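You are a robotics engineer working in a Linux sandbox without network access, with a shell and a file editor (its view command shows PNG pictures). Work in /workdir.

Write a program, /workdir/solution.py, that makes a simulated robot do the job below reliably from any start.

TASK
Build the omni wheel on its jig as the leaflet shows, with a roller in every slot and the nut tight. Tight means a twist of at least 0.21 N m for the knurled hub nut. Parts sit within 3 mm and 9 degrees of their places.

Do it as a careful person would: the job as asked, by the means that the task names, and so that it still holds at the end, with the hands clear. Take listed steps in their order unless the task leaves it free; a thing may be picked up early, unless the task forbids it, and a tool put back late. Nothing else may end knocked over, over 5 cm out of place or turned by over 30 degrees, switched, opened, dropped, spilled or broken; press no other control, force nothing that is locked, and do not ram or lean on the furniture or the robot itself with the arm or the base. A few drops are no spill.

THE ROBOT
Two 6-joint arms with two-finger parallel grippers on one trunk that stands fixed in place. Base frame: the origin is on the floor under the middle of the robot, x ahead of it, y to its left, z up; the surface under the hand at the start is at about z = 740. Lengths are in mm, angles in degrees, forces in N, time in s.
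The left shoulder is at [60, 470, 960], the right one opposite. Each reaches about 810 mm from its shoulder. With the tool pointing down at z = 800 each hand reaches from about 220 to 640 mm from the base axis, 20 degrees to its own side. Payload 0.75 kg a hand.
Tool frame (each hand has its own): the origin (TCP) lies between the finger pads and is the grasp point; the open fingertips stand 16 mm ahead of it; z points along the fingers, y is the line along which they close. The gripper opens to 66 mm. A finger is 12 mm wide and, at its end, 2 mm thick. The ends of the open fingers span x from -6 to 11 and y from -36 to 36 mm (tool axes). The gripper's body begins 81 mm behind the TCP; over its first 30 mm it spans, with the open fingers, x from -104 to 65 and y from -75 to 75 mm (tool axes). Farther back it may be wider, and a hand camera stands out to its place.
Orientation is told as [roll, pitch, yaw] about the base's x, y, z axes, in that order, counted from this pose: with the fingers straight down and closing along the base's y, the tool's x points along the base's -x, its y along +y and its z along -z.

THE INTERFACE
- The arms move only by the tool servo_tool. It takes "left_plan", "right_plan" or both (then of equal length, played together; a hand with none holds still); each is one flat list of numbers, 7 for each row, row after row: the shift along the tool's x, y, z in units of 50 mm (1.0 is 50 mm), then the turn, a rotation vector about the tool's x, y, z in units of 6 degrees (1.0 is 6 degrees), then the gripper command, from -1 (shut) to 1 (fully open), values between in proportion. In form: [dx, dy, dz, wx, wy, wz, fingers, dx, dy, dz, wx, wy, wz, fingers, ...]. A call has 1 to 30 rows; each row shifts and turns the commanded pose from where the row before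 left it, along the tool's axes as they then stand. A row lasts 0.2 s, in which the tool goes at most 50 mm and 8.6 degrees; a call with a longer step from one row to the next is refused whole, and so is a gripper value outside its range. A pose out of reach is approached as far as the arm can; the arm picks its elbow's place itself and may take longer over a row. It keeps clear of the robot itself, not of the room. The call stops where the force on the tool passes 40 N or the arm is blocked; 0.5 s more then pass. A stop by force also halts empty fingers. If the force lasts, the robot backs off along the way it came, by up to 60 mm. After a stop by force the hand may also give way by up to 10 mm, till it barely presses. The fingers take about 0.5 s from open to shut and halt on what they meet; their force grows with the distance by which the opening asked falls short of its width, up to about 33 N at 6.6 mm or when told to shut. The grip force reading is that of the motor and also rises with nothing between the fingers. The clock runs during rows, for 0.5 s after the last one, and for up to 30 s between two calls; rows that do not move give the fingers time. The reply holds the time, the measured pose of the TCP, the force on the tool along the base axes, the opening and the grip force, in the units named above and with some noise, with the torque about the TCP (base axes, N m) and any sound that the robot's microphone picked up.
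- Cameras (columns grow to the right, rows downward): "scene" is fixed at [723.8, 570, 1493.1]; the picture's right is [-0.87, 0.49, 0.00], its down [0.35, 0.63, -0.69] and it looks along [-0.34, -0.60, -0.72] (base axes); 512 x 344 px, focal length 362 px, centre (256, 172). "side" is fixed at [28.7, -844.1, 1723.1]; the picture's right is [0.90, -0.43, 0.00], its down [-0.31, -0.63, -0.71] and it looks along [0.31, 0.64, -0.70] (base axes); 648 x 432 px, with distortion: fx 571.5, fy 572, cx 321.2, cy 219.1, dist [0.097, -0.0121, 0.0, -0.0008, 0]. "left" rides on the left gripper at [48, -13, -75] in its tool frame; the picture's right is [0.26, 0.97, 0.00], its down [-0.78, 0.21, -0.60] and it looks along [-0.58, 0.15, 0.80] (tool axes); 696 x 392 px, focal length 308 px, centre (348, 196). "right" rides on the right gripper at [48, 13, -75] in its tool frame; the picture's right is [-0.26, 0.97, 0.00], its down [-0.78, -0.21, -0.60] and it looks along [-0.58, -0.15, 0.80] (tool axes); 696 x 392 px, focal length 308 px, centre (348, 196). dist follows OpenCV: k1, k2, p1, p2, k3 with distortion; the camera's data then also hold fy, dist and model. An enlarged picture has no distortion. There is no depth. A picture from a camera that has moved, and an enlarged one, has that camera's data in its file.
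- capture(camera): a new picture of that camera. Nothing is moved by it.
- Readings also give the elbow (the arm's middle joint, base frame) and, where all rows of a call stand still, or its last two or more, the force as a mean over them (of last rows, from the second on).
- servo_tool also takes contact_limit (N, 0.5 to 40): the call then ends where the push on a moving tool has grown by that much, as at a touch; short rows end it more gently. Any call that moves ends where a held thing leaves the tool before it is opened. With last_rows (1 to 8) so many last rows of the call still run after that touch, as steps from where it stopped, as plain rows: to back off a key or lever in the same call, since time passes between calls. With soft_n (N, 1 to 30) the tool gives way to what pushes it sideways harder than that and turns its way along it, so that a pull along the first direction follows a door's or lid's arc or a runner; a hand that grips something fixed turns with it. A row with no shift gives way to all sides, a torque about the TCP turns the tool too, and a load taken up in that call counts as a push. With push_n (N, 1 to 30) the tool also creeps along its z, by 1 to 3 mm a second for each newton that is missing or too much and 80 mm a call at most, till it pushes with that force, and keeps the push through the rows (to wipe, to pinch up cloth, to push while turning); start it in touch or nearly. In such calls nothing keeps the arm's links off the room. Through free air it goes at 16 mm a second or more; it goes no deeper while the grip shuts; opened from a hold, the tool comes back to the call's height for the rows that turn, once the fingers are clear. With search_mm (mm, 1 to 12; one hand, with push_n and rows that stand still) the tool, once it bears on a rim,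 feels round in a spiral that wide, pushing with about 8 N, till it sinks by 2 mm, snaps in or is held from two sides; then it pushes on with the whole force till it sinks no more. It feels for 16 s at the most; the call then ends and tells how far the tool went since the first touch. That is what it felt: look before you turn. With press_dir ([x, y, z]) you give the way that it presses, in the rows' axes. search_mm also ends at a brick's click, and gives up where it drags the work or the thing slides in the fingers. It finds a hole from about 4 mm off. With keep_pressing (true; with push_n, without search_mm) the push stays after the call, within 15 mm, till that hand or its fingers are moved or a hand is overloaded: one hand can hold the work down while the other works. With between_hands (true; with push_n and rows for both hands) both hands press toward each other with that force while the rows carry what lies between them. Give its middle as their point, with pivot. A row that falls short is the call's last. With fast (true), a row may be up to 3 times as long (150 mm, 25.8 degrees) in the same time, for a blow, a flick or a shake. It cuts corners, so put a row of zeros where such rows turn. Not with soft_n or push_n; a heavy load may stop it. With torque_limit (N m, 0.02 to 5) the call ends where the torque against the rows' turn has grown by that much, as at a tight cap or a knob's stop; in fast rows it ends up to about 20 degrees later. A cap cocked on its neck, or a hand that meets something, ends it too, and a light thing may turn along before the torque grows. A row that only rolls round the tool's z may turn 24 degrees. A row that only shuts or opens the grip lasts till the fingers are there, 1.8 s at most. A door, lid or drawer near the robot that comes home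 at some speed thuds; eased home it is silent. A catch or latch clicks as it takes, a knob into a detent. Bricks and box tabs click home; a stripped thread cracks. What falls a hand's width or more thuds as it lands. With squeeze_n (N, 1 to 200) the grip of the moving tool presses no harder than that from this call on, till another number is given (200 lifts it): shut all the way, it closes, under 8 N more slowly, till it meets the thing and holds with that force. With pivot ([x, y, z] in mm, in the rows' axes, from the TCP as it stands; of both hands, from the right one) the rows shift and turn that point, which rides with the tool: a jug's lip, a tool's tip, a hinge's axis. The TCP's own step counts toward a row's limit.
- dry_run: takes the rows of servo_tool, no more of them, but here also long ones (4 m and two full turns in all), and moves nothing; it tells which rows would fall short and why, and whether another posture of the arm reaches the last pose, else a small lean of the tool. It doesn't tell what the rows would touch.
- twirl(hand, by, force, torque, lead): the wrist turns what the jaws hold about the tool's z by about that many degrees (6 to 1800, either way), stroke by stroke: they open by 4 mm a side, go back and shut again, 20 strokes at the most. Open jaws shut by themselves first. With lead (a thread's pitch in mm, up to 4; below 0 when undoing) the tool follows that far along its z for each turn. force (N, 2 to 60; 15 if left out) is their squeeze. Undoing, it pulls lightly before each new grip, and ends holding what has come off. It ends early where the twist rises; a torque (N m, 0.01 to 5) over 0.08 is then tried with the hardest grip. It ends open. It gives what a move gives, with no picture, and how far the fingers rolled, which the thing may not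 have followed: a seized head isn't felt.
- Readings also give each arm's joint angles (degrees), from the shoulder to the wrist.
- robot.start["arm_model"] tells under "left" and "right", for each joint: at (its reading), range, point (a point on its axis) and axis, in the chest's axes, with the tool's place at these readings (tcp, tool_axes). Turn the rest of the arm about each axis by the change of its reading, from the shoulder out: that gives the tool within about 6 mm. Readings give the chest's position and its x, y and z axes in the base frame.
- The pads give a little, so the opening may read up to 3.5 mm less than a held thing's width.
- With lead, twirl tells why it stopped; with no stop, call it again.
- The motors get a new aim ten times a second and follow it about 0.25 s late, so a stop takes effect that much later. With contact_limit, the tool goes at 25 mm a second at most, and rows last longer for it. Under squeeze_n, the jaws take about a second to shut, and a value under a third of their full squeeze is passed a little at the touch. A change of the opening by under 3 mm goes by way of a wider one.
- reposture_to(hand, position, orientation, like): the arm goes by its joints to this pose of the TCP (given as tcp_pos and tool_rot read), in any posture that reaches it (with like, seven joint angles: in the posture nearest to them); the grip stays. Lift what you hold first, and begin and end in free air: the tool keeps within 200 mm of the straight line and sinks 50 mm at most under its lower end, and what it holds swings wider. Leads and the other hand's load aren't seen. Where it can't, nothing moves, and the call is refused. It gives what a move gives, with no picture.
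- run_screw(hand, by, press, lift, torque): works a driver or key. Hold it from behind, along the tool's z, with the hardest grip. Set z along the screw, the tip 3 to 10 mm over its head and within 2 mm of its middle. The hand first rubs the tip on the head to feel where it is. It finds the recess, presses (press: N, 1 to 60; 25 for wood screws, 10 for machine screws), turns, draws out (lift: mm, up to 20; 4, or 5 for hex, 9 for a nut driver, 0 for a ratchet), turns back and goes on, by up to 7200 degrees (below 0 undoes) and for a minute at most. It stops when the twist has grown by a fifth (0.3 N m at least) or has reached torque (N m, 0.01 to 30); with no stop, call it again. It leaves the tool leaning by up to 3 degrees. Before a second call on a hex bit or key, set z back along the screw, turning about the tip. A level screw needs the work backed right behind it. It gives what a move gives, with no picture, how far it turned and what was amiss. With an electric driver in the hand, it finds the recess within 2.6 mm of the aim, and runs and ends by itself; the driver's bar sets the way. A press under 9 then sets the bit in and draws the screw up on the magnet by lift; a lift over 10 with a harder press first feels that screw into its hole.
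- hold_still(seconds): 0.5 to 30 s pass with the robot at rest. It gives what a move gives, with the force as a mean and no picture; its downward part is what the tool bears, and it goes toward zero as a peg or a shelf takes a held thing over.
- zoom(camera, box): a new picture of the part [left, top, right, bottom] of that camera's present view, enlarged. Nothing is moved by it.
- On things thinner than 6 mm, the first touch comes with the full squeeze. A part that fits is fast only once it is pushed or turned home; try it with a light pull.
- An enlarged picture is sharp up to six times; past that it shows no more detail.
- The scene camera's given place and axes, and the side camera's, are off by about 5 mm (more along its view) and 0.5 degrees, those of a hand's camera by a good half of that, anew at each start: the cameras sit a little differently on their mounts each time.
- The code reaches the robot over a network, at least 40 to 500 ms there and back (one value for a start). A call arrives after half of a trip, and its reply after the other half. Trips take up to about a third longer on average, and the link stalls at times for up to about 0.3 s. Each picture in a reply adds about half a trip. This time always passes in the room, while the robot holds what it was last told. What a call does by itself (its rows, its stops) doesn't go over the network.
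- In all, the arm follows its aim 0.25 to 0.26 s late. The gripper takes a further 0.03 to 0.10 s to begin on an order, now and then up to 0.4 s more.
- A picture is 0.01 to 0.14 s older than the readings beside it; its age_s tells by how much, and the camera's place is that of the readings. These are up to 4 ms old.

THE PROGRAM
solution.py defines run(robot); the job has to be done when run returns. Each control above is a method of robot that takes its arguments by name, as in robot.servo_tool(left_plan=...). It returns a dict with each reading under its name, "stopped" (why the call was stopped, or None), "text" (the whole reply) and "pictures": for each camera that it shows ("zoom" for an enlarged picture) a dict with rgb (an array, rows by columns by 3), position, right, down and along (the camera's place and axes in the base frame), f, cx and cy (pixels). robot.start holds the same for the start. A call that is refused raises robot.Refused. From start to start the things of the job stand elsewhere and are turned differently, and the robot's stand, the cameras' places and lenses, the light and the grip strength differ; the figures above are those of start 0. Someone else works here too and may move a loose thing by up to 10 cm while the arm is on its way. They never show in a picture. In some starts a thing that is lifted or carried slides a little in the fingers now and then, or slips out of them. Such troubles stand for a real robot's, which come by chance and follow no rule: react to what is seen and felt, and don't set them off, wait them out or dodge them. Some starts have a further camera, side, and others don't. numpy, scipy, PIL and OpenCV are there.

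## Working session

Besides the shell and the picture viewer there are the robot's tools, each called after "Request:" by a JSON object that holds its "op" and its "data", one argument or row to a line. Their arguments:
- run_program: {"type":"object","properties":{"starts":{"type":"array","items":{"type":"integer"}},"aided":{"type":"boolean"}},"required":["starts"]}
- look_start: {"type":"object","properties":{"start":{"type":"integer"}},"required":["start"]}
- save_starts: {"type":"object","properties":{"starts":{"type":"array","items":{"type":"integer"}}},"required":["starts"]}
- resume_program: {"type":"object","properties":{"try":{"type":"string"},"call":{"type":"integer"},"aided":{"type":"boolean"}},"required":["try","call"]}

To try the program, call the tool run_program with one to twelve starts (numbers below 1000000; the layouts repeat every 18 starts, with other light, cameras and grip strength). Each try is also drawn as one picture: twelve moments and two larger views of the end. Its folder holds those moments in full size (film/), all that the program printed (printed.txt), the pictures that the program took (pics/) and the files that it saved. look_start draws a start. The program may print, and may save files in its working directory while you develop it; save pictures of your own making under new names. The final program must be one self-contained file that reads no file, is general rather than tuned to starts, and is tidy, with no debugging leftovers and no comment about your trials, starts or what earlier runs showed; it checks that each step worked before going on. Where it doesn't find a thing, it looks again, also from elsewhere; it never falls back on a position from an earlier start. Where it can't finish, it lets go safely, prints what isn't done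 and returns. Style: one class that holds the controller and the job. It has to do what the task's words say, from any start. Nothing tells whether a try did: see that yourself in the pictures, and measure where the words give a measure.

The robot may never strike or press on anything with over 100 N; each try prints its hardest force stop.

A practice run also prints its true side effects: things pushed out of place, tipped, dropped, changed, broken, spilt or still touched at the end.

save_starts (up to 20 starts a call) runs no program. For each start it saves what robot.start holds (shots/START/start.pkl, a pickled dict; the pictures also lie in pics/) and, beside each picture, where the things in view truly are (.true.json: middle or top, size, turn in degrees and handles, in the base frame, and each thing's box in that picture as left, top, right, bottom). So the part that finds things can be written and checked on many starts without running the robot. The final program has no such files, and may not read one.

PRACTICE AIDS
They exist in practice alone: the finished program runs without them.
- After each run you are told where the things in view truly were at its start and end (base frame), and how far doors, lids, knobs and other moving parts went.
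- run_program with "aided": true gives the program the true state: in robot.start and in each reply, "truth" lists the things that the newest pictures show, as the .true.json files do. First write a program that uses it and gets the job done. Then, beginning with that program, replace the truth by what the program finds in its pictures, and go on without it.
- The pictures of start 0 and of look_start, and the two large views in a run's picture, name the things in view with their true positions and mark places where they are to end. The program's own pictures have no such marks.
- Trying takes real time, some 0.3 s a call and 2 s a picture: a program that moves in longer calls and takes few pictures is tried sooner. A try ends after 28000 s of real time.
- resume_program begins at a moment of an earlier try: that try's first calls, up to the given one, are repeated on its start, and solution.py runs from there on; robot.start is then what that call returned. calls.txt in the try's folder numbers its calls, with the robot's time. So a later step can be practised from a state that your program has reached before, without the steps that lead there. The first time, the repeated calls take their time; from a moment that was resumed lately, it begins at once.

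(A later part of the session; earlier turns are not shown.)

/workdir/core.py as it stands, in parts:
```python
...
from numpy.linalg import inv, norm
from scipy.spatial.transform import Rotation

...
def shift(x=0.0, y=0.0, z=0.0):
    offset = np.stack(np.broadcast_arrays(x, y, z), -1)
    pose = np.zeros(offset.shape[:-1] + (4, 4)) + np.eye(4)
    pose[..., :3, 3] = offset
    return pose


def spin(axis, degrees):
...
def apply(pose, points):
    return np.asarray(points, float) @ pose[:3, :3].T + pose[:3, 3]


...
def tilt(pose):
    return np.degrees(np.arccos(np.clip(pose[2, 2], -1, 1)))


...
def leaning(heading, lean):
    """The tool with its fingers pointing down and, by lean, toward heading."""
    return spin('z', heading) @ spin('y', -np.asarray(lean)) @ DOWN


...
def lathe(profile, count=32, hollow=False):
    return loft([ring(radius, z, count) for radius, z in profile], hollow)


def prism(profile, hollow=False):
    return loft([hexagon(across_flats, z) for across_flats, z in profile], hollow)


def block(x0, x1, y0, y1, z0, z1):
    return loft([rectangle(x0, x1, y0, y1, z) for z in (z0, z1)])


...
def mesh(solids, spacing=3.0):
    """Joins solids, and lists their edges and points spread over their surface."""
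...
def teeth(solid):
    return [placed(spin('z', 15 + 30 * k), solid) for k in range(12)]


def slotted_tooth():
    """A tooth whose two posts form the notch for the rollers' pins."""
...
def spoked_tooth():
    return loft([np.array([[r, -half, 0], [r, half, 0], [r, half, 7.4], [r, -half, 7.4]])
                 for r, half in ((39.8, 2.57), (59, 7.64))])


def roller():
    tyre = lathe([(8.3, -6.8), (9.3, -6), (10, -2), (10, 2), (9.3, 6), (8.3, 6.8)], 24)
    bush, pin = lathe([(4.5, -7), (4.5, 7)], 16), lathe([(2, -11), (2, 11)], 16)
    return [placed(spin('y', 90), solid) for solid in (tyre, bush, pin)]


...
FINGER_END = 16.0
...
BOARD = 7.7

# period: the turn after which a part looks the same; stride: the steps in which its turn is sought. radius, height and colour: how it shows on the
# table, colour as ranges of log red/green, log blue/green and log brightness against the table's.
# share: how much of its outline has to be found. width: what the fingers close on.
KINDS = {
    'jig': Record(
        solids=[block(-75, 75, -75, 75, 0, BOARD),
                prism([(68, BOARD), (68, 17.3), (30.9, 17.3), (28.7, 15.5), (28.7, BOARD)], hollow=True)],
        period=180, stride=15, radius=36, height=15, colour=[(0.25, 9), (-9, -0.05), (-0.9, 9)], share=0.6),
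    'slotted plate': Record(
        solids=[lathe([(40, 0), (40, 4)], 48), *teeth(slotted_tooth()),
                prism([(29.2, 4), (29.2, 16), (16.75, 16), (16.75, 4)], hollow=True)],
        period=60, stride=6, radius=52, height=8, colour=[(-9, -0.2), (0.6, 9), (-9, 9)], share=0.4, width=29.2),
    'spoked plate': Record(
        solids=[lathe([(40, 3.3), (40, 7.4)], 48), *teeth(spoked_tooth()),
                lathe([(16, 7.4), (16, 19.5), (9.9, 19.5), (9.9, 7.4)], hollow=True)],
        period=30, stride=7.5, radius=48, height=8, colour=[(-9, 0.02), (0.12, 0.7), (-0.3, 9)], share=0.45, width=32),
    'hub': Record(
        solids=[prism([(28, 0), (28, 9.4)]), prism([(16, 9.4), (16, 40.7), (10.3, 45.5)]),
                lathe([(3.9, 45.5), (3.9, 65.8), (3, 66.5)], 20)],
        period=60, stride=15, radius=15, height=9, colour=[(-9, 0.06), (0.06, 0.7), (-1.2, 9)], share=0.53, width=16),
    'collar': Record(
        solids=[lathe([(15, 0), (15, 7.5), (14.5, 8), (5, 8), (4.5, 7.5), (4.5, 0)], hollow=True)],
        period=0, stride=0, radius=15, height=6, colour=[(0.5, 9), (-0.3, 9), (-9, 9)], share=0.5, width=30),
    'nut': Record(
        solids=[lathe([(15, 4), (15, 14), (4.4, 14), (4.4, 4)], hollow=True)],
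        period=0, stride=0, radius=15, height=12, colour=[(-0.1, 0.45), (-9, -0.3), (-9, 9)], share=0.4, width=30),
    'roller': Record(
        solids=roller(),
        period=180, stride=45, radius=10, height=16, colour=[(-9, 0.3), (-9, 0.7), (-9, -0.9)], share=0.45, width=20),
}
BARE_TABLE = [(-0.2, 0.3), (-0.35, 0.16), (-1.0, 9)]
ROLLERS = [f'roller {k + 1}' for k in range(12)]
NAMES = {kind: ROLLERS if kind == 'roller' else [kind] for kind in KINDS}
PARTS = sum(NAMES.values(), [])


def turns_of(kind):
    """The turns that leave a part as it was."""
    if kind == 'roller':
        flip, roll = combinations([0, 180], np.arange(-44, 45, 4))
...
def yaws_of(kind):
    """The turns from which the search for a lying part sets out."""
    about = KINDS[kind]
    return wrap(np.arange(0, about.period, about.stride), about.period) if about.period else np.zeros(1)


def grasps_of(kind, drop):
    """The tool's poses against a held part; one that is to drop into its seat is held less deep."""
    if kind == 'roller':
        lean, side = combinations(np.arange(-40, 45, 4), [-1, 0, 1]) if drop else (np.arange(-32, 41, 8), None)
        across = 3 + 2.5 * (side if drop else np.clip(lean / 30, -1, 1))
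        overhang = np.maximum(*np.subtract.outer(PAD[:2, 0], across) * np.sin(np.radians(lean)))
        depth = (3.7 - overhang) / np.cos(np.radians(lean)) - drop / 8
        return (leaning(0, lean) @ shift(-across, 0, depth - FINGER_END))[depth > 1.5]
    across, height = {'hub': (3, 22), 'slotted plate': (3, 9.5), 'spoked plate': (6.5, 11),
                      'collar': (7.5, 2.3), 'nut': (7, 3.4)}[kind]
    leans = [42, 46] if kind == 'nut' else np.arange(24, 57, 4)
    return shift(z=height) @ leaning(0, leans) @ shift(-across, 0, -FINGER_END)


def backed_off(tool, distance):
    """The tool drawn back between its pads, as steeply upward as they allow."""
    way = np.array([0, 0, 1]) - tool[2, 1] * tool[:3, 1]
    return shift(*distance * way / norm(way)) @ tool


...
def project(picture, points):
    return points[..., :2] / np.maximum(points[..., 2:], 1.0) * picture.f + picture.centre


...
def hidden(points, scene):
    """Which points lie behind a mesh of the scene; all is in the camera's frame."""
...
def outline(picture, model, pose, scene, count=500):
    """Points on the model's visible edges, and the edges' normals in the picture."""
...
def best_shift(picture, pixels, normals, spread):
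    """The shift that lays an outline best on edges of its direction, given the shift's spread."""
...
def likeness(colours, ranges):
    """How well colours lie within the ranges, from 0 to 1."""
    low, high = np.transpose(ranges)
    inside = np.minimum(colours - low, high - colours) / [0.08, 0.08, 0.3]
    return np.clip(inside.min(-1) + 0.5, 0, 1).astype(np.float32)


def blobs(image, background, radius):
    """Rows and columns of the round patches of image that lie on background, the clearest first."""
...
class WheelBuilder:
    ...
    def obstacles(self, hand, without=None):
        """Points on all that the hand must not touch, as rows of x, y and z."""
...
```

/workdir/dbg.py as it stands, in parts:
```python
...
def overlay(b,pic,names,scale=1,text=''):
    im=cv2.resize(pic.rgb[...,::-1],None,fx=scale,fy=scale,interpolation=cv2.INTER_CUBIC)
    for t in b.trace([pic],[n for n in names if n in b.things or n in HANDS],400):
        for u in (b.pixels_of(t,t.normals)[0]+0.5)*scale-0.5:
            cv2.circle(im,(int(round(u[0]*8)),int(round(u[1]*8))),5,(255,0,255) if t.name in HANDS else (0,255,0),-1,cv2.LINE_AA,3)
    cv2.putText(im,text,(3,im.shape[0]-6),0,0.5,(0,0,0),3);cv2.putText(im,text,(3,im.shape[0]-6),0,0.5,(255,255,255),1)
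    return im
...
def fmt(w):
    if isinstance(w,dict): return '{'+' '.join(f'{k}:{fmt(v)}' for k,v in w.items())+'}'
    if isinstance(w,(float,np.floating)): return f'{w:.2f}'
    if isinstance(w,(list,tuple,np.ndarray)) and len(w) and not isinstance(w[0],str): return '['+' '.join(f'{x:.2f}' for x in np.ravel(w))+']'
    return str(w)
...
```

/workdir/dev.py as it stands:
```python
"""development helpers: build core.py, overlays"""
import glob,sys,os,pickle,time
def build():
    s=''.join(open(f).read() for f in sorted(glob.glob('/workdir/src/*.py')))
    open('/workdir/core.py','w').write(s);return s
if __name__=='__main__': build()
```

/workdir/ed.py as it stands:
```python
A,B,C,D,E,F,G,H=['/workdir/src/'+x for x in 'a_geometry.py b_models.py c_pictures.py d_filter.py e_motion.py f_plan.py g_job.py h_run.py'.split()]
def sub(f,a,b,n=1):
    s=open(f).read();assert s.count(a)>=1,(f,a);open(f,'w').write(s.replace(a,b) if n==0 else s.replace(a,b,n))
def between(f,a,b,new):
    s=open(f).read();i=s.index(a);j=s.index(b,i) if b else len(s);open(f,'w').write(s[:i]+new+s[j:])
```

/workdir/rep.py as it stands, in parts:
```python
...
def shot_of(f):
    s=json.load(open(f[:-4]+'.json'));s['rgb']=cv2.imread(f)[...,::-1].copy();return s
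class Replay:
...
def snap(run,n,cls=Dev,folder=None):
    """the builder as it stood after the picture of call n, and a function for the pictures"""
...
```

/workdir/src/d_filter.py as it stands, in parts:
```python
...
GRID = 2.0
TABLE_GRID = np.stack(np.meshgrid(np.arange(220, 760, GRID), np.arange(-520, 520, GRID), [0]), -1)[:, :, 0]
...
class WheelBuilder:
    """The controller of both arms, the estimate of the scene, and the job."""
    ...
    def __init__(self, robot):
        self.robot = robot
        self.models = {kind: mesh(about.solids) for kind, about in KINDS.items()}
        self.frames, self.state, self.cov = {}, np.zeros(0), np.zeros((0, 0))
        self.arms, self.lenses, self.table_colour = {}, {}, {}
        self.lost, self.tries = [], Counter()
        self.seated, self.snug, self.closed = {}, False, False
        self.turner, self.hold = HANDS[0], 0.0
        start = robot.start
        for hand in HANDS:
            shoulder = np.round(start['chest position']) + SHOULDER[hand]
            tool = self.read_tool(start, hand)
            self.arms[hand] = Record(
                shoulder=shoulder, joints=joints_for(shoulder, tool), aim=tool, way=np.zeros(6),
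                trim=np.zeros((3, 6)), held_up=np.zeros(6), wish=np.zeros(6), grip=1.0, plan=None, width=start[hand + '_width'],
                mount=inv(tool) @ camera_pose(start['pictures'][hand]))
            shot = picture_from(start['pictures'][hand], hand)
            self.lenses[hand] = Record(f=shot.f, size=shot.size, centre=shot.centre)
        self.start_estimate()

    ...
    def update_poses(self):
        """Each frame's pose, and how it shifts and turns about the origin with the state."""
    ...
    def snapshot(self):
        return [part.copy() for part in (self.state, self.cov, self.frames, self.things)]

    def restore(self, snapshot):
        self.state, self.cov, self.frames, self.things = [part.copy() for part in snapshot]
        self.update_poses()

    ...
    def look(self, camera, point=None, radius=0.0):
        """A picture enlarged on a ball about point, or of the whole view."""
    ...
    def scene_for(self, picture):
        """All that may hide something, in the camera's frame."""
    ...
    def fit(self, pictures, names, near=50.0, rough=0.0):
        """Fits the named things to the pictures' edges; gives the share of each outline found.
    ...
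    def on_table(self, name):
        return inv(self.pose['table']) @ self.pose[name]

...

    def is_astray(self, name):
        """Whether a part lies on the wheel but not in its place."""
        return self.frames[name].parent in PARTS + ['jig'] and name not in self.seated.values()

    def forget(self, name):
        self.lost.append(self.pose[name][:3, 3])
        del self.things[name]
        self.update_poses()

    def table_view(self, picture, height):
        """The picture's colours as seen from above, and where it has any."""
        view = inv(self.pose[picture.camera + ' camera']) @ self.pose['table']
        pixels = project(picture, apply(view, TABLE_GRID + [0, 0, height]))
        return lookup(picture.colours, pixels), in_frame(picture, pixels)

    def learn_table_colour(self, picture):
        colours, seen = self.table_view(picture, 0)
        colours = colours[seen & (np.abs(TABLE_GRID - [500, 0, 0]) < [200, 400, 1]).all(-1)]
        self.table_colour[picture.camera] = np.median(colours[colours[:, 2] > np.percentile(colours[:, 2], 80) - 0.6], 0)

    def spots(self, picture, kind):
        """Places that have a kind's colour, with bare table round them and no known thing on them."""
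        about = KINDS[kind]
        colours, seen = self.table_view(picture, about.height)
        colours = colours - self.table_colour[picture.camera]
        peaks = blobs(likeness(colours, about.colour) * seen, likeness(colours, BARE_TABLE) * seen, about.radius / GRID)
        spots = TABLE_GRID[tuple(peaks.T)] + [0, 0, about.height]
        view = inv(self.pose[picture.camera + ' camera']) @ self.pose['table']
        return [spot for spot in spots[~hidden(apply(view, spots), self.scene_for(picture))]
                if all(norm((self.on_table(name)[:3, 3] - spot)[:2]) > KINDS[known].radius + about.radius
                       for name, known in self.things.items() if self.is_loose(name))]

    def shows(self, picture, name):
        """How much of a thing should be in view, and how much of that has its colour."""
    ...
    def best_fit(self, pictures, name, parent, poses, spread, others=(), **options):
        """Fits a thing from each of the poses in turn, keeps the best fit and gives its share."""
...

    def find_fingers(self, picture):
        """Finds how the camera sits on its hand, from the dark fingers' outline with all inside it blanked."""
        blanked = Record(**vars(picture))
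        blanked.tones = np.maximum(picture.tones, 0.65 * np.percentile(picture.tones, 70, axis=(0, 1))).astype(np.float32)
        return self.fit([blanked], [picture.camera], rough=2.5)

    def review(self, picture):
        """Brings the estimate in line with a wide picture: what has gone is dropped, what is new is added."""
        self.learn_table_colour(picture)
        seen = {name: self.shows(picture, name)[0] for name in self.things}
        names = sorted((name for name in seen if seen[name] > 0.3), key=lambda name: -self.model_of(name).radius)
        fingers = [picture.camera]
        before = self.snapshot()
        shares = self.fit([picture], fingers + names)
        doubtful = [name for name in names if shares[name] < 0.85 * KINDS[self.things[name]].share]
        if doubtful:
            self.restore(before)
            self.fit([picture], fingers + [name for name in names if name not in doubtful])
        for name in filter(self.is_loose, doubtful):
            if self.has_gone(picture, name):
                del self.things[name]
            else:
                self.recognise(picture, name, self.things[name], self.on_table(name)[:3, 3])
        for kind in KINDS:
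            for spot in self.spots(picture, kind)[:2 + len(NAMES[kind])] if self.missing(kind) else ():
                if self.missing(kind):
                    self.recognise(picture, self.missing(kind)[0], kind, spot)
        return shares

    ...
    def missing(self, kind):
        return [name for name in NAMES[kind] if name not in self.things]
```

View /workdir/runs/028_start107/film.png

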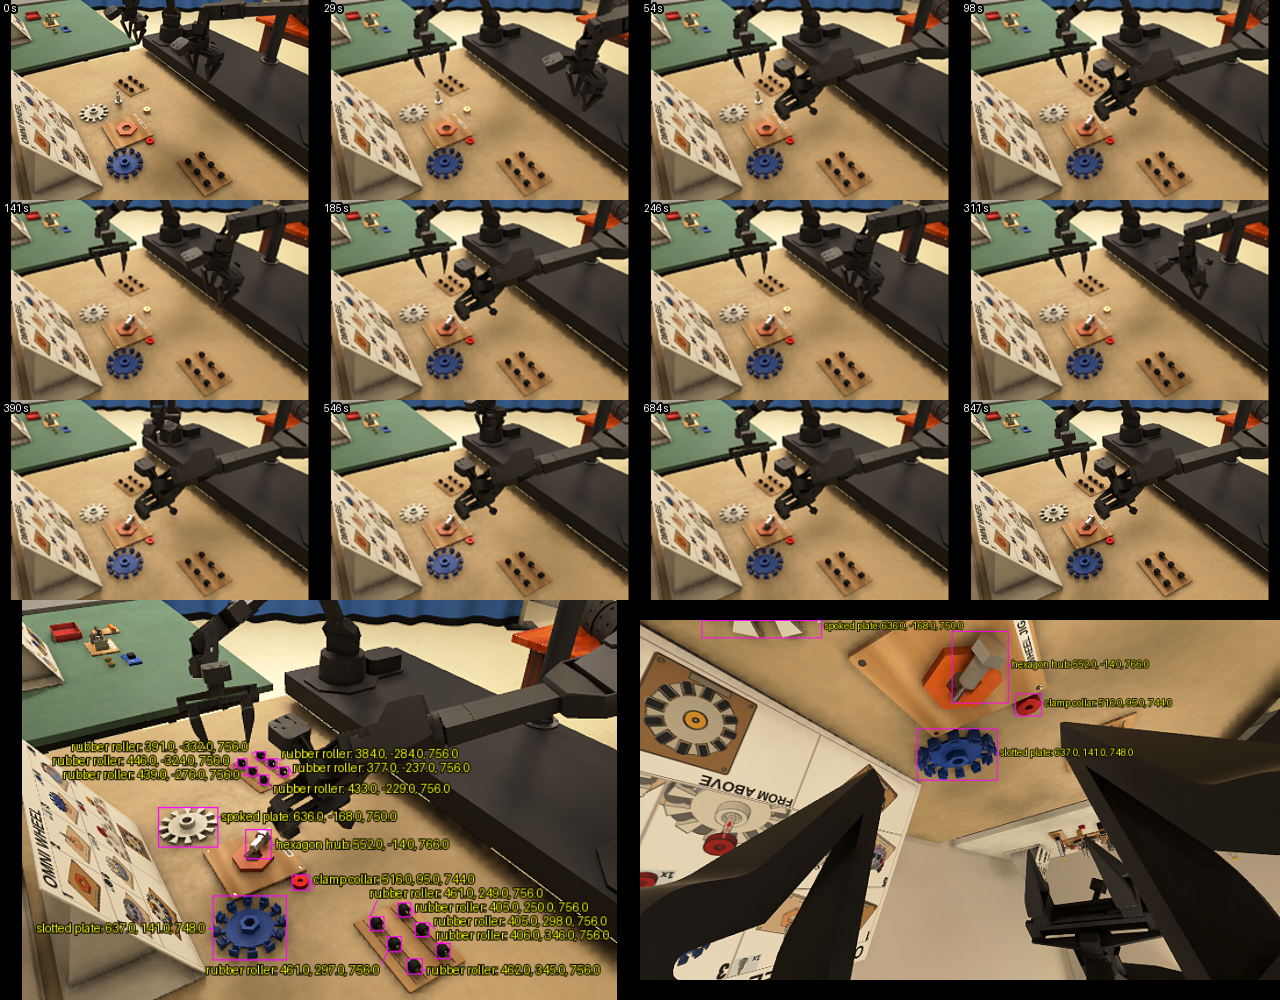

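```bash
cd /workdir && cp -r src old/src_028 && cat rep.py | head -50; ls runs/027_start28/pics | sed -n 1,200p | tr '\n' ' ' | cut -c1-1500; echo; cat runs/027_start28/pics/$(ls runs/027_start28/pics | grep json | sed -n 30p) | head -c 600; grep -n -E 'zoom' runs/027_start28/calls.txt | sed -n 1,200p | awk '{print $1}' | cut -d: -f2 | tr '\n' ' '
```

```text
"""replays a logged run through the present code (must make the same calls)"""
from dbg import *
import glob,json,sys
def shot_of(f):
    s=json.load(open(f[:-4]+'.json'));s['rgb']=cv2.imread(f)[...,::-1].copy();return s
class Replay:
    Refused=type('Refused',(Exception,),{})
    def __init__(s,run,first=0):
        s.start,log=pickle.load(open(f'/workdir/runs/{run}/log.pkl','rb'))
        files=sorted(glob.glob(f'/workdir/runs/{run}/pics/*_zoom.png'),key=lambda f:int(f.split('/')[-1].split('_')[0]))
        zs=[c[0] for c in log if c[1]=='zoom'];s.files=dict(zip(zs[::-1],files[::-1]))
        s.calls=[c for c in log if c[0]>first]
    def __getattr__(s,k):
        def g(**a):
            n,kind,args,r=s.calls.pop(0)
            assert kind==k,(n,kind,k)
            if k=='zoom': r=dict(r,pictures={'zoom':shot_of(s.files[n])})
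            return r
        return g
if __name__=='__main__':
    run=sys.argv[1];os.makedirs(f'/workdir/rp/{run}',exist_ok=True);os.chdir(f'/workdir/rp/{run}')
    open('log.txt','w')
    b=start(Replay(run));b.extra=False
    import cProfile,pstats
    pr=cProfile.Profile();pr.enable();guarded(b,b.build);pr.disable()
    pstats.Stats(pr).sort_stats('cumtime').print_stats(32)
def snap(run,n,cls=Dev,folder=None):
    """the builder as it stood after the picture of call n, and a function for the pictures"""
    R=Replay(run);b=cls(Recorder(R))
    d=f'/workdir/runs/{run}/s' if os.path.exists(f'/workdir/runs/{run}/s') else f'/workdir/rp/{run}/s'
    b.__dict__.update(pickle.load(open(f'{d}/{n}.pkl','rb')));b.robot.n=n;b.log=lambda *a,**k:None;b.update_poses()
    cams={c[0]:c[2].get('camera') for c in R.calls}
    b.truth=next(c[3].get('truth') for c in R.calls if c[0]==n)
    return b,lambda m:picture_from(shot_of(R.files[m]),cams[m])
000_left.json 000_left.png 000_right.json 000_right.png 000_scene.json 000_scene.png 000_side.json 000_side.png 003_zoom.json 003_zoom.png 006_zoom.json 006_zoom.png 007_zoom.json 007_zoom.png 008_zoom.json 008_zoom.png 011_zoom.json 011_zoom.png 012_zoom.json 012_zoom.png 015_zoom.json 015_zoom.png 018_zoom.json 018_zoom.png 019_zoom.json 019_zoom.png 021_zoom.json 021_zoom.png 022_zoom.json 022_zoom.png 024_zoom.json 024_zoom.png 027_zoom.json 027_zoom.png 028_zoom.json 028_zoom.png 031_zoom.json 031_zoom.png 034_zoom.json 034_zoom.png 036_zoom.json 036_zoom.png 037_zoom.json 037_zoom.png 040_zoom.json 040_zoom.png 041_zoom.json 041_zoom.png 044_zoom.json 044_zoom.png 045_zoom.json 045_zoom.png 049_zoom.json 049_zoom.png 052_zoom.json 052_zoom.png 063_zoom.json 063_zoom.png 064_zoom.json 064_zoom.png 075_zoom.json 075_zoom.png 076_zoom.json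 076_zoom.png 079_zoom.json 079_zoom.png 081_zoom.json 081_zoom.png 092_zoom.json 092_zoom.png 093_zoom.json 093_zoom.png 107_zoom.json 107_zoom.png 108_zoom.json 108_zoom.png 111_zoom.json 111_zoom.png 112_zoom.json 112_zoom.png 115_zoom.json 115_zoom.png 117_zoom.json 117_zoom.png 126_zoom.json 126_zoom.png 127_zoom.json 127_zoom.png 140_zoom.json 140_zoom.png 141_zoom.json 141_zoom.png 147_zoom.json 147_zoom.png 148_zoom.json 148_zoom.png 150_zoom.json 150_zoom.png 152_zoom.json 152_zoom.png 162_zoom.json 162_zoom.png 163_zoom.json 163_zoom.png 176_zoom.json 176_zoom.png 177_zoom.json 177_zoom.png 180_zoom.json 180_zoom.png 183_zoom.js

{"position": [512.8, -215.4, 964.7], "right": [-0.8925, 0.4049, 0.1988], "down": [0.301, 0.2063, 0.9311], "along": [0.336, 0.8908, -0.3059], "f": 821.6, "cx": 328.0, "cy": 514.7, "age_s": 0.025}3 5 6 7 9 10 12 14 15 17 18 19 21 22 24 26 28 29 31 32 34 35 38 40 49 50 59 60 62 64 73 74 86 87 89 90 92 94 102 103 114 115 120 121 123 125 134 135 146 147 150 152 164 165 168 171 173 176 180 185 186 189 193 198 199 202 206 211 212 215 216 219 221 223 228 229 232 233 236 238 239 241 242 243 244 247 249 253 258 259 262 266 271 272 275 279 
```

```bash
cd /workdir && python3 - <<'E'
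from ed import *
N='/workdir/src/g_nut.py'
# ---- models
between(B,"# period: the turn after","BARE_TABLE",'''# period: the turn after which a part looks the same; stride: the steps in which its turn is sought.
# radius, height and colour: how it shows on the table; colour as ranges of log red/green,
# log blue/green and log brightness against the table's. share: how much of its outline has to be found.
# width: what the fingers close on. topple: how far from upright it may lie after a fall.
KINDS = {
    'jig': Record(
        solids=[block(-75, 75, -75, 75, 0, BOARD),
                prism([(68, BOARD), (68, 17.3), (30.9, 17.3), (28.7, 15.5), (28.7, BOARD)], hollow=True)],
        period=180, stride=15, radius=36, height=15, colour=[(0.25, 9), (-9, -0.05), (-0.9, 9)],
        share=0.6),
    'slotted plate': Record(
        solids=[lathe([(40, 0), (40, 4)], 48), *teeth(slotted_tooth()),
                prism([(29.2, 4), (29.2, 16), (16.75, 16), (16.75, 4)], hollow=True)],
        period=60, stride=6, radius=52, height=8, colour=[(-9, -0.2), (0.6, 9), (-9, 9)],
        share=0.4, width=29.2, topple=30),
    'spoked plate': Record(
        solids=[lathe([(40, 3.3), (40, 7.4)], 48), *teeth(spoked_tooth()),
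                lathe([(16, 7.4), (16, 19.5), (9.9, 19.5), (9.9, 7.4)], hollow=True)],
        period=30, stride=7.5, radius=48, height=8, colour=[(-9, 0.02), (0.12, 0.7), (-0.3, 9)],
        share=0.45, width=32, topple=30),
    'hub': Record(
        solids=[prism([(28, 0), (28, 9.4)]), prism([(16, 9.4), (16, 40.7), (10.3, 45.5)]),
                lathe([(3.9, 45.5), (3.9, 65.8), (3, 66.5)], 20)],
        period=60, stride=15, radius=15, height=9, colour=[(-9, 0.06), (0.06, 0.7), (-1.2, 9)],
        share=0.53, width=16, topple=120),
    'collar': Record(
        solids=[lathe([(15, 0), (15, 7.5), (14.5, 8), (5, 8), (4.5, 7.5), (4.5, 0)], hollow=True)],
        period=0, stride=0, radius=15, height=6, colour=[(0.5, 9), (-0.3, 9), (-9, 9)],
        share=0.5, width=30, topple=90),
    'nut': Record(
        solids=[lathe([(8, 0), (8, 4), (15, 4), (15, 14), (4.4, 14), (4.4, 0)], hollow=True)],
        period=0, stride=0, radius=15, height=12, colour=[(-0.1, 0.45), (-9, -0.3), (-9, 9)],
        share=0.4, width=30, topple=180),
    'roller': Record(
        solids=roller(),
        period=180, stride=45, radius=10, height=16, colour=[(-9, 0.3), (-9, 0.7), (-9, -0.9)],
        share=0.45, width=20, topple=90),
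}
''')
sub(B,"def grasps_of(kind, drop):",'''def attitudes_of(kind):
    """Turns spread over all the ways in which a part may lie after a fall."""
    about = KINDS[kind]
    step = 10 if about.topple < 45 else 18
    upright = spin('y', [-90]) if kind == 'roller' else spin('z', yaws_of(kind))
    attitudes = []
    for lean in range(0, about.topple + 1, step):
        count = int(360 / step * np.sin(np.radians(lean))) + 1
        for heading in np.arange(count) * 360 / count:
            attitudes.append(spin('z', heading) @ spin('y', lean) @ upright)
    return np.concatenate(attitudes)


def grasps_of(kind, drop):''')
sub(B,"def backed_off(",'''def any_grasps_of(kind):
    """The tool's poses all round a part, for one that has fallen."""
    height, most = {'hub': (28, 100), 'slotted plate': (12.5, 50), 'spoked plate': (14, 50),
                    'collar': (4.8, 180), 'nut': (9, 180), 'roller': (0, 180)}[kind]
    leans = np.arange(-most, most + 1, 10)
    across = 3 + 4 * np.sin(np.radians(2 * leans))
    return shift(z=height) @ leaning(0, leans) @ shift(-across, 0, 2.5 - FINGER_END)


def backed_off(''')
# ---- filter
sub(D,"self.lost, self.tries = [], Counter()","self.lost, self.fallen, self.tries = [], {}, Counter()")
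between(D,"    def is_astray(self","    def table_view",'''    def is_astray(self, name):
        """Whether a part lies neither in its seat nor as it was laid out."""
        return self.frames[name].parent in PARTS and name not in self.seated.values()

    def forget(self, name, fallen=True):
        self.lost.append(self.pose[name][:3, 3])
        if fallen:
            self.fallen[name] = self.on_table(name)[:3, 3]
        del self.things[name]
        self.update_poses()

''')
sub(D,"    def find_fingers(self",'''    def patches(self, picture, kind):
        """Places that have a kind's colour, just above the table or the known things."""
        about, back = KINDS[kind], inv(self.pose['table'])
        colours, seen = self.table_view(picture, 0)
        image = likeness(colours - self.table_colour[picture.camera], about.colour) * seen
        eye = (back @ self.pose[picture.camera + ' camera'])[:3, 3]
        ground = KDTree(apply(back, self.obstacles(picture.camera).T))
        twins = [self.on_table(name)[:3, 3] for name in NAMES[kind] if name in self.things]
        places = []
        for spot in TABLE_GRID[tuple(blobs(image, 1 - image, about.radius / GRID).T)]:
            ray = spot + np.outer(np.arange(100, 7, -2), (eye - spot) / eye[2])
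            if all(norm(ray - twin, axis=1).min() > about.radius for twin in twins):
                places.append(ray[np.r_[ground.query(ray[:-1])[0] < 8, True].argmax()])
        view = inv(self.pose[picture.camera + ' camera']) @ self.pose['table']
        places = np.reshape(places, (-1, 3))
        return places[~hidden(apply(view, places), self.scene_for(picture))]

    def likely_poses(self, camera, kind, point):
        """The poses about a point, of all attitudes, in which a kind's outline best meets the edges."""
        model, picture = self.models[kind], self.look(camera, point, 3.5 * self.models[kind].radius)
        eye = self.pose[camera + ' camera']
        view, upward = inv(eye), (eye[:3, 3] - point) / (eye[2, 3] - point[2])
        scale = picture.f / apply(view, point)[2]
        spread, found = np.eye(2) * (scale * (2.5 + model.radius / 10)) ** 2, []
        for attitude in attitudes_of(kind) @ shift(*-model.middle):
            pose = shift(*point - upward * (8 + apply(attitude, model.corners)[:, 2].min())) @ attitude
            points, normals = outline(picture, model, view @ pose, [(model, view @ pose)], 80)
            if len(points) > 20:
                move, score = best_shift(picture, project(picture, apply(view @ pose, points)), normals, spread)
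                found.append((score, shift(*eye[:3, :2] @ move / scale) @ pose))
        return [pose for _, pose in sorted(found, key=lambda entry: -entry[0])[:8]]

    def recognise_fallen(self, picture, name, kind):
        """Seeks a fallen part at the patches of its colour that are nearest to where it was last."""
        places = sorted(self.patches(picture, kind), key=lambda place: norm((place - self.fallen[name])[:2]))
        model, before = self.models[kind], self.snapshot()
        best = KINDS[kind].share + 0.05, before
        for place in places[:3]:
            poses = self.likely_poses(picture.camera, kind, apply(self.pose['table'], place))
            if poses:
                close = self.look(picture.camera, apply(poses[0], model.middle), model.radius + 20)
                self.things[name] = kind
                share = self.best_fit([close], name, 'jig', inv(self.pose['jig']) @ poses, [9, 9, 9, 10, 10, 10],
                                      near=2, rough=2.5)
                self.log('fallen', name, place, share, self.shows(close, name), self.on_table(name)[:3, 3], tilt(self.on_table(name)), pictures=[close], names=[name])
                if share > best[0] and self.shows(close, name)[1] > 0.35:
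                    best = share, self.snapshot()
            self.restore(before)
            if best[0] > 0.65:
                break
        self.restore(best[1])

    def find_fingers(self''')
sub(D,"""        for kind in KINDS:
            for spot in self.spots""","""        for kind in KINDS:
            for name in self.fallen.keys() & self.missing(kind):
                self.recognise_fallen(picture, name, kind)
            for spot in self.spots""")
sub(A,"from scipy.spatial.transform","from scipy.spatial import KDTree\nfrom scipy.spatial.transform")
E
grep -n "PARTS" src/*.py | cut -c1-150
cat > t19.py <<'E'
"""offline test of the fallen-part finder: zooms are made up from real pictures of the same pose"""
import dev;dev.build()
from rep import *
class Crop:
    def __init__(s,b,run,ns):
        R=Replay(run);s.shots=[shot_of(R.files[n]) for n in ns];s.b=b;s.n=ns[0]
    def zoom(s,camera,box):
        L=s.b.lenses[camera];k=696/(box[2]-box[0]);f=L.f*k;c=(L.centre+.5-box[:2])*k;out=np.zeros((392,696,3),np.uint8)
        for t in s.shots:
            a=f/t['f'];M=np.array([[a,0,c[0]-.5-a*(t['cx']-.5)],[0,a,c[1]-.5-a*(t['cy']-.5)]])
            im=t['rgb'] if a>.7 else cv2.GaussianBlur(t['rgb'],(0,0),.4/a)
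            m=cv2.warpAffine(np.ones(im.shape[:2],np.uint8),M,(696,392),flags=0)>0
            out[m]=cv2.warpAffine(im,M,(696,392),flags=cv2.INTER_CUBIC,borderMode=cv2.BORDER_REPLICATE)[m]
        return {'pictures':{'zoom':dict(s.shots[0],rgb=out,f=f,cx=c[0],cy=c[1])}}
def case(run,ns,name,last,ims):
    b,pic=snap(run,ns[0]);b.robot=Crop(b,run,ns);b.fallen={name:np.array(last)};b.look=lambda *a,**k:WheelBuilder.look(b,*a,**k)
    def log(*w,pictures=(),names=()):
        print('  ',*map(fmt,w))
        for p in pictures: ims.append(overlay(b,p,names,1,f'{run} {fmt(w[3])}'))
    p=pic(ns[0]);b.learn_table_colour(p);b.things.pop(name,None);b.update_poses()
    b.fit([p],[p.camera]+[n for n in b.things if b.shows(p,n)[0]>.3]);b.log=log
    print(run,ns,p.camera);t=time.time();b.recognise_fallen(p,name,name if name in KINDS else 'roller');print('  ->',name in b.things,round(time.time()-t,1),'s')
    return b
if __name__=='__main__':
    ims=[]
    case('027_start28',[185,186],'nut',[520,-20,0],ims)
    case('027_start28',[211,212],'nut',[520,-20,0],ims)
    case('027_start41',[91,92],'spoked plate',[600,-60,0],ims)
    case('027_start41',[95,96],'spoked plate',[600,-60,0],ims)
    case('028_start107',[42],'hub',[565,0,0],ims)
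    case('028_start107',[45],'hub',[565,0,0],ims)
    ims+=[ims[0]*0]*(-len(ims)%3)
    cv2.imwrite('v/a.png',cv2.resize(np.vstack([np.hstack(ims[i:i+3]) for i in range(0,len(ims),3)]),None,fx=.7,fy=.7,interpolation=cv2.INTER_AREA))
E
grep -n zoom runs/028_start107/calls.txt | awk '{print $1}' | cut -d: -f2 | tr '\n' ' ' | cut -c1-150; python3 t19.py
```

```text
src/b_models.py:184:PARTS = sum(NAMES.values(), [])
src/d_filter.py:99:        for name in PARTS:
src/d_filter.py:149:            if name in self.things or name not in PARTS:
src/d_filter.py:314:        return self.frames[name].parent in PARTS and name not in self.seated.values()
src/g_job.py:53:            if len(self.things) < len(PARTS) and self.ease(hand, tool, 0) > 0:
3 5 7 9 11 12 14 15 16 18 20 22 25 27 37 38 42 45 48 50 52 55 56 58 59 61 62 65 67 69 71 74 76 78 80 85 87 89 92 94 95 97 98 101 103 104 106 108 111 1
027_start28 [185, 186] right
   fallen nut [446.86 -71.25 8.00] 0.91 [1.00 0.94] [440.38 -66.87 13.56] 90.32
  -> True 3.8 s
027_start28 [211, 212] right
   fallen nut [446.94 -71.20 8.00] 0.90 [1.00 0.93] [440.38 -66.74 13.55] 90.31
  -> True 4.5 s
027_start41 [91, 92] left
   fallen spoked plate [624.92 -115.03 8.00] 0.77 [0.91 0.78] [619.78 -107.40 7.29] 5.36
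  -> True 4.7 s
027_start41 [95, 96] right
   fallen spoked plate [623.12 -109.57 8.00] 0.76 [0.95 0.87] [619.26 -108.90 7.24] 5.54
  -> True 7.3 s
028_start107 [42] right
   fallen hub [540.45 -25.53 24.00] 0.75 [1.00 0.42] [526.92 -34.26 28.20] 90.77
  -> True 5.9 s
028_start107 [45] left
   fallen hub [539.92 -34.79 14.00] 0.64 [1.00 0.71] [525.19 -30.42 31.77] 92.03
   fallen hub [500.31 -12.15 14.00] 0.33 [0.73 0.51] [495.81 23.30 25.69] 71.04
   fallen hub [641.39 89.53 22.00] 0.25 [1.00 0.27] [626.20 88.87 12.00] 35.12
  -> True 16.0 s
```

View /workdir/v/a.png

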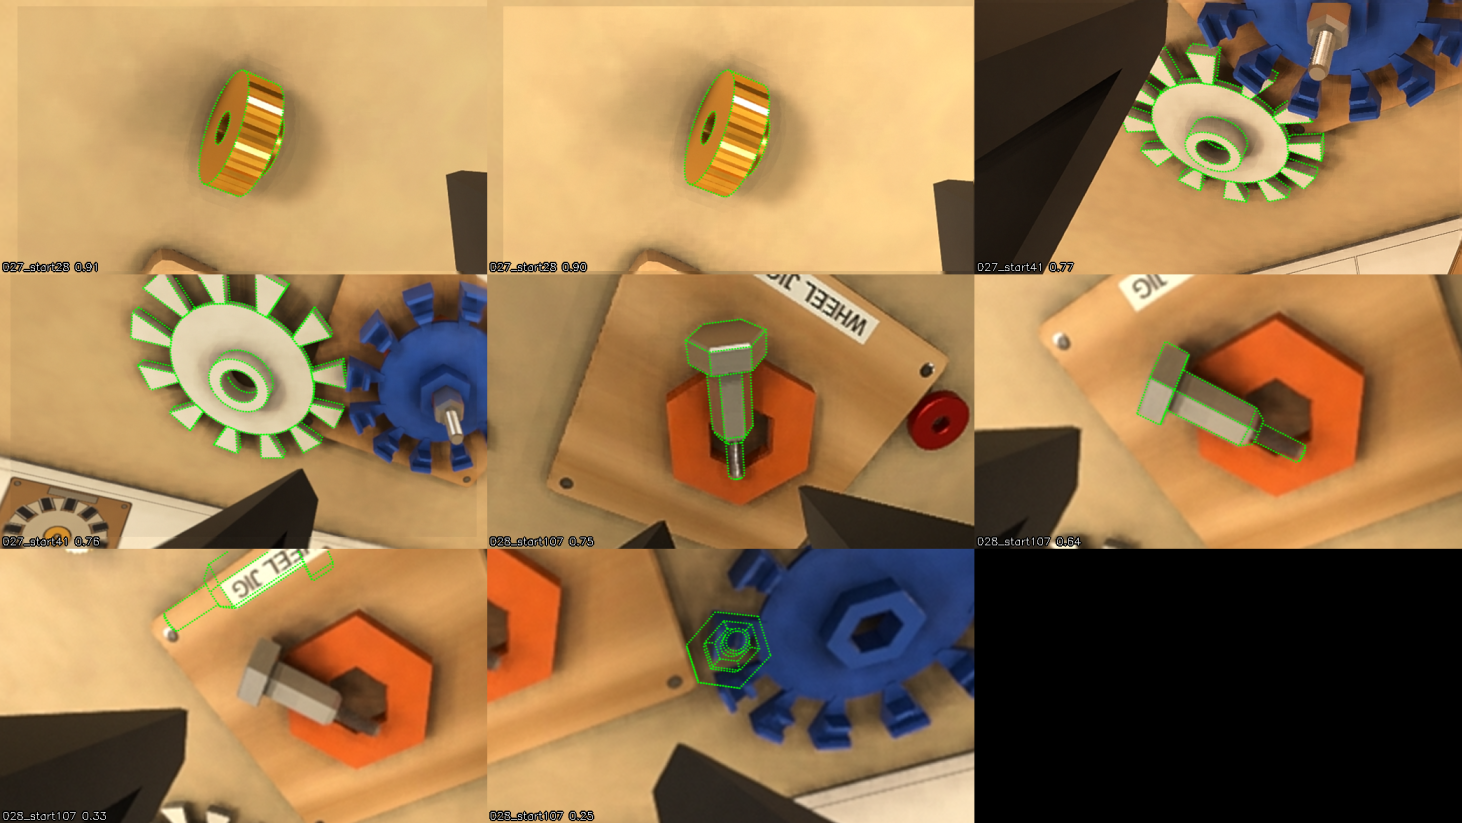

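```bash
cd /workdir && cat > /tmp/boss.py <<'E'
import sys;sys.path.insert(0,'/workdir')
from t19 import *
ims=[]
for n in (180,223,193):
  for r in (7.5,8,8.5,9,9.5):
    b,pic=snap('027_start28',n);p=pic(n);b.robot=Crop(b,'027_start28',[n]);b.look=lambda *a,**k:p
    b.models['nut']=mesh([lathe([(r, 0), (r, 4), (15, 4), (15, 14), (4.4, 14), (4.4, 0)], hollow=True)])
    b.things.pop('nut',None);b.update_poses()
    poses=[b.pose['table']@shift(440,-67,15)@spin('z',a)@spin('y',90) for a in range(0,360,30)]
    b.things['nut']='nut';s=b.best_fit([p],'nut','jig',inv(b.pose['jig'])@np.array(poses),[9,9,9,10,10,10],near=4,rough=2.5)
    print(n,r,round(s,2),b.on_table('nut')[:3,2:].T)
    if r in(8,9): ims.append(overlay(b,p,['nut'],2,str(r))[:500,400:1000])
cv2.imwrite('/workdir/v/a.png',np.vstack([np.hstack(ims[:2]),np.hstack(ims[2:4])]))
E
python3 /tmp/boss.py
```

```text
180 7.5 0.49 [[  0.11  -0.99  -0.02]
 [439.85 -69.64  14.6 ]]
180 8 0.62 [[  0.12  -0.99  -0.  ]
 [439.83 -69.8   14.34]]
180 8.5 0.65 [[  0.12  -0.99   0.01]
 [439.77 -69.82  14.31]]
180 9 0.7 [[  0.12  -0.99   0.01]
 [440.4  -70.41  13.84]]
180 9.5 0.62 [[  0.1   -0.99   0.02]
 [440.34 -70.37  13.91]]
223 7.5 0.49 [[  0.11  -0.99  -0.01]
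 [439.54 -69.67  14.49]]
223 8 0.6 [[  0.12  -0.99  -0.01]
 [439.49 -69.7   14.4 ]]
223 8.5 0.68 [[  0.12  -0.99   0.01]
 [439.48 -69.8   14.25]]
223 9 0.68 [[  0.12  -0.99   0.01]
 [440.07 -70.41  13.83]]
223 9.5 0.61 [[  0.1   -0.99   0.03]
 [439.91 -70.23  14.05]]
193 7.5 0.51 [[  0.11  -0.99  -0.03]
 [439.8  -69.54  14.44]]
193 8 0.62 [[  0.12  -0.99  -0.  ]
 [439.71 -69.68  14.18]]
193 8.5 0.65 [[  0.11  -0.99   0.01]
 [439.72 -69.66  14.2 ]]
193 9 0.7 [[  0.12  -0.99   0.01]
 [440.2  -70.22  13.69]]
193 9.5 0.68 [[  0.1   -0.99   0.02]
 [440.08 -70.13  13.85]]
```

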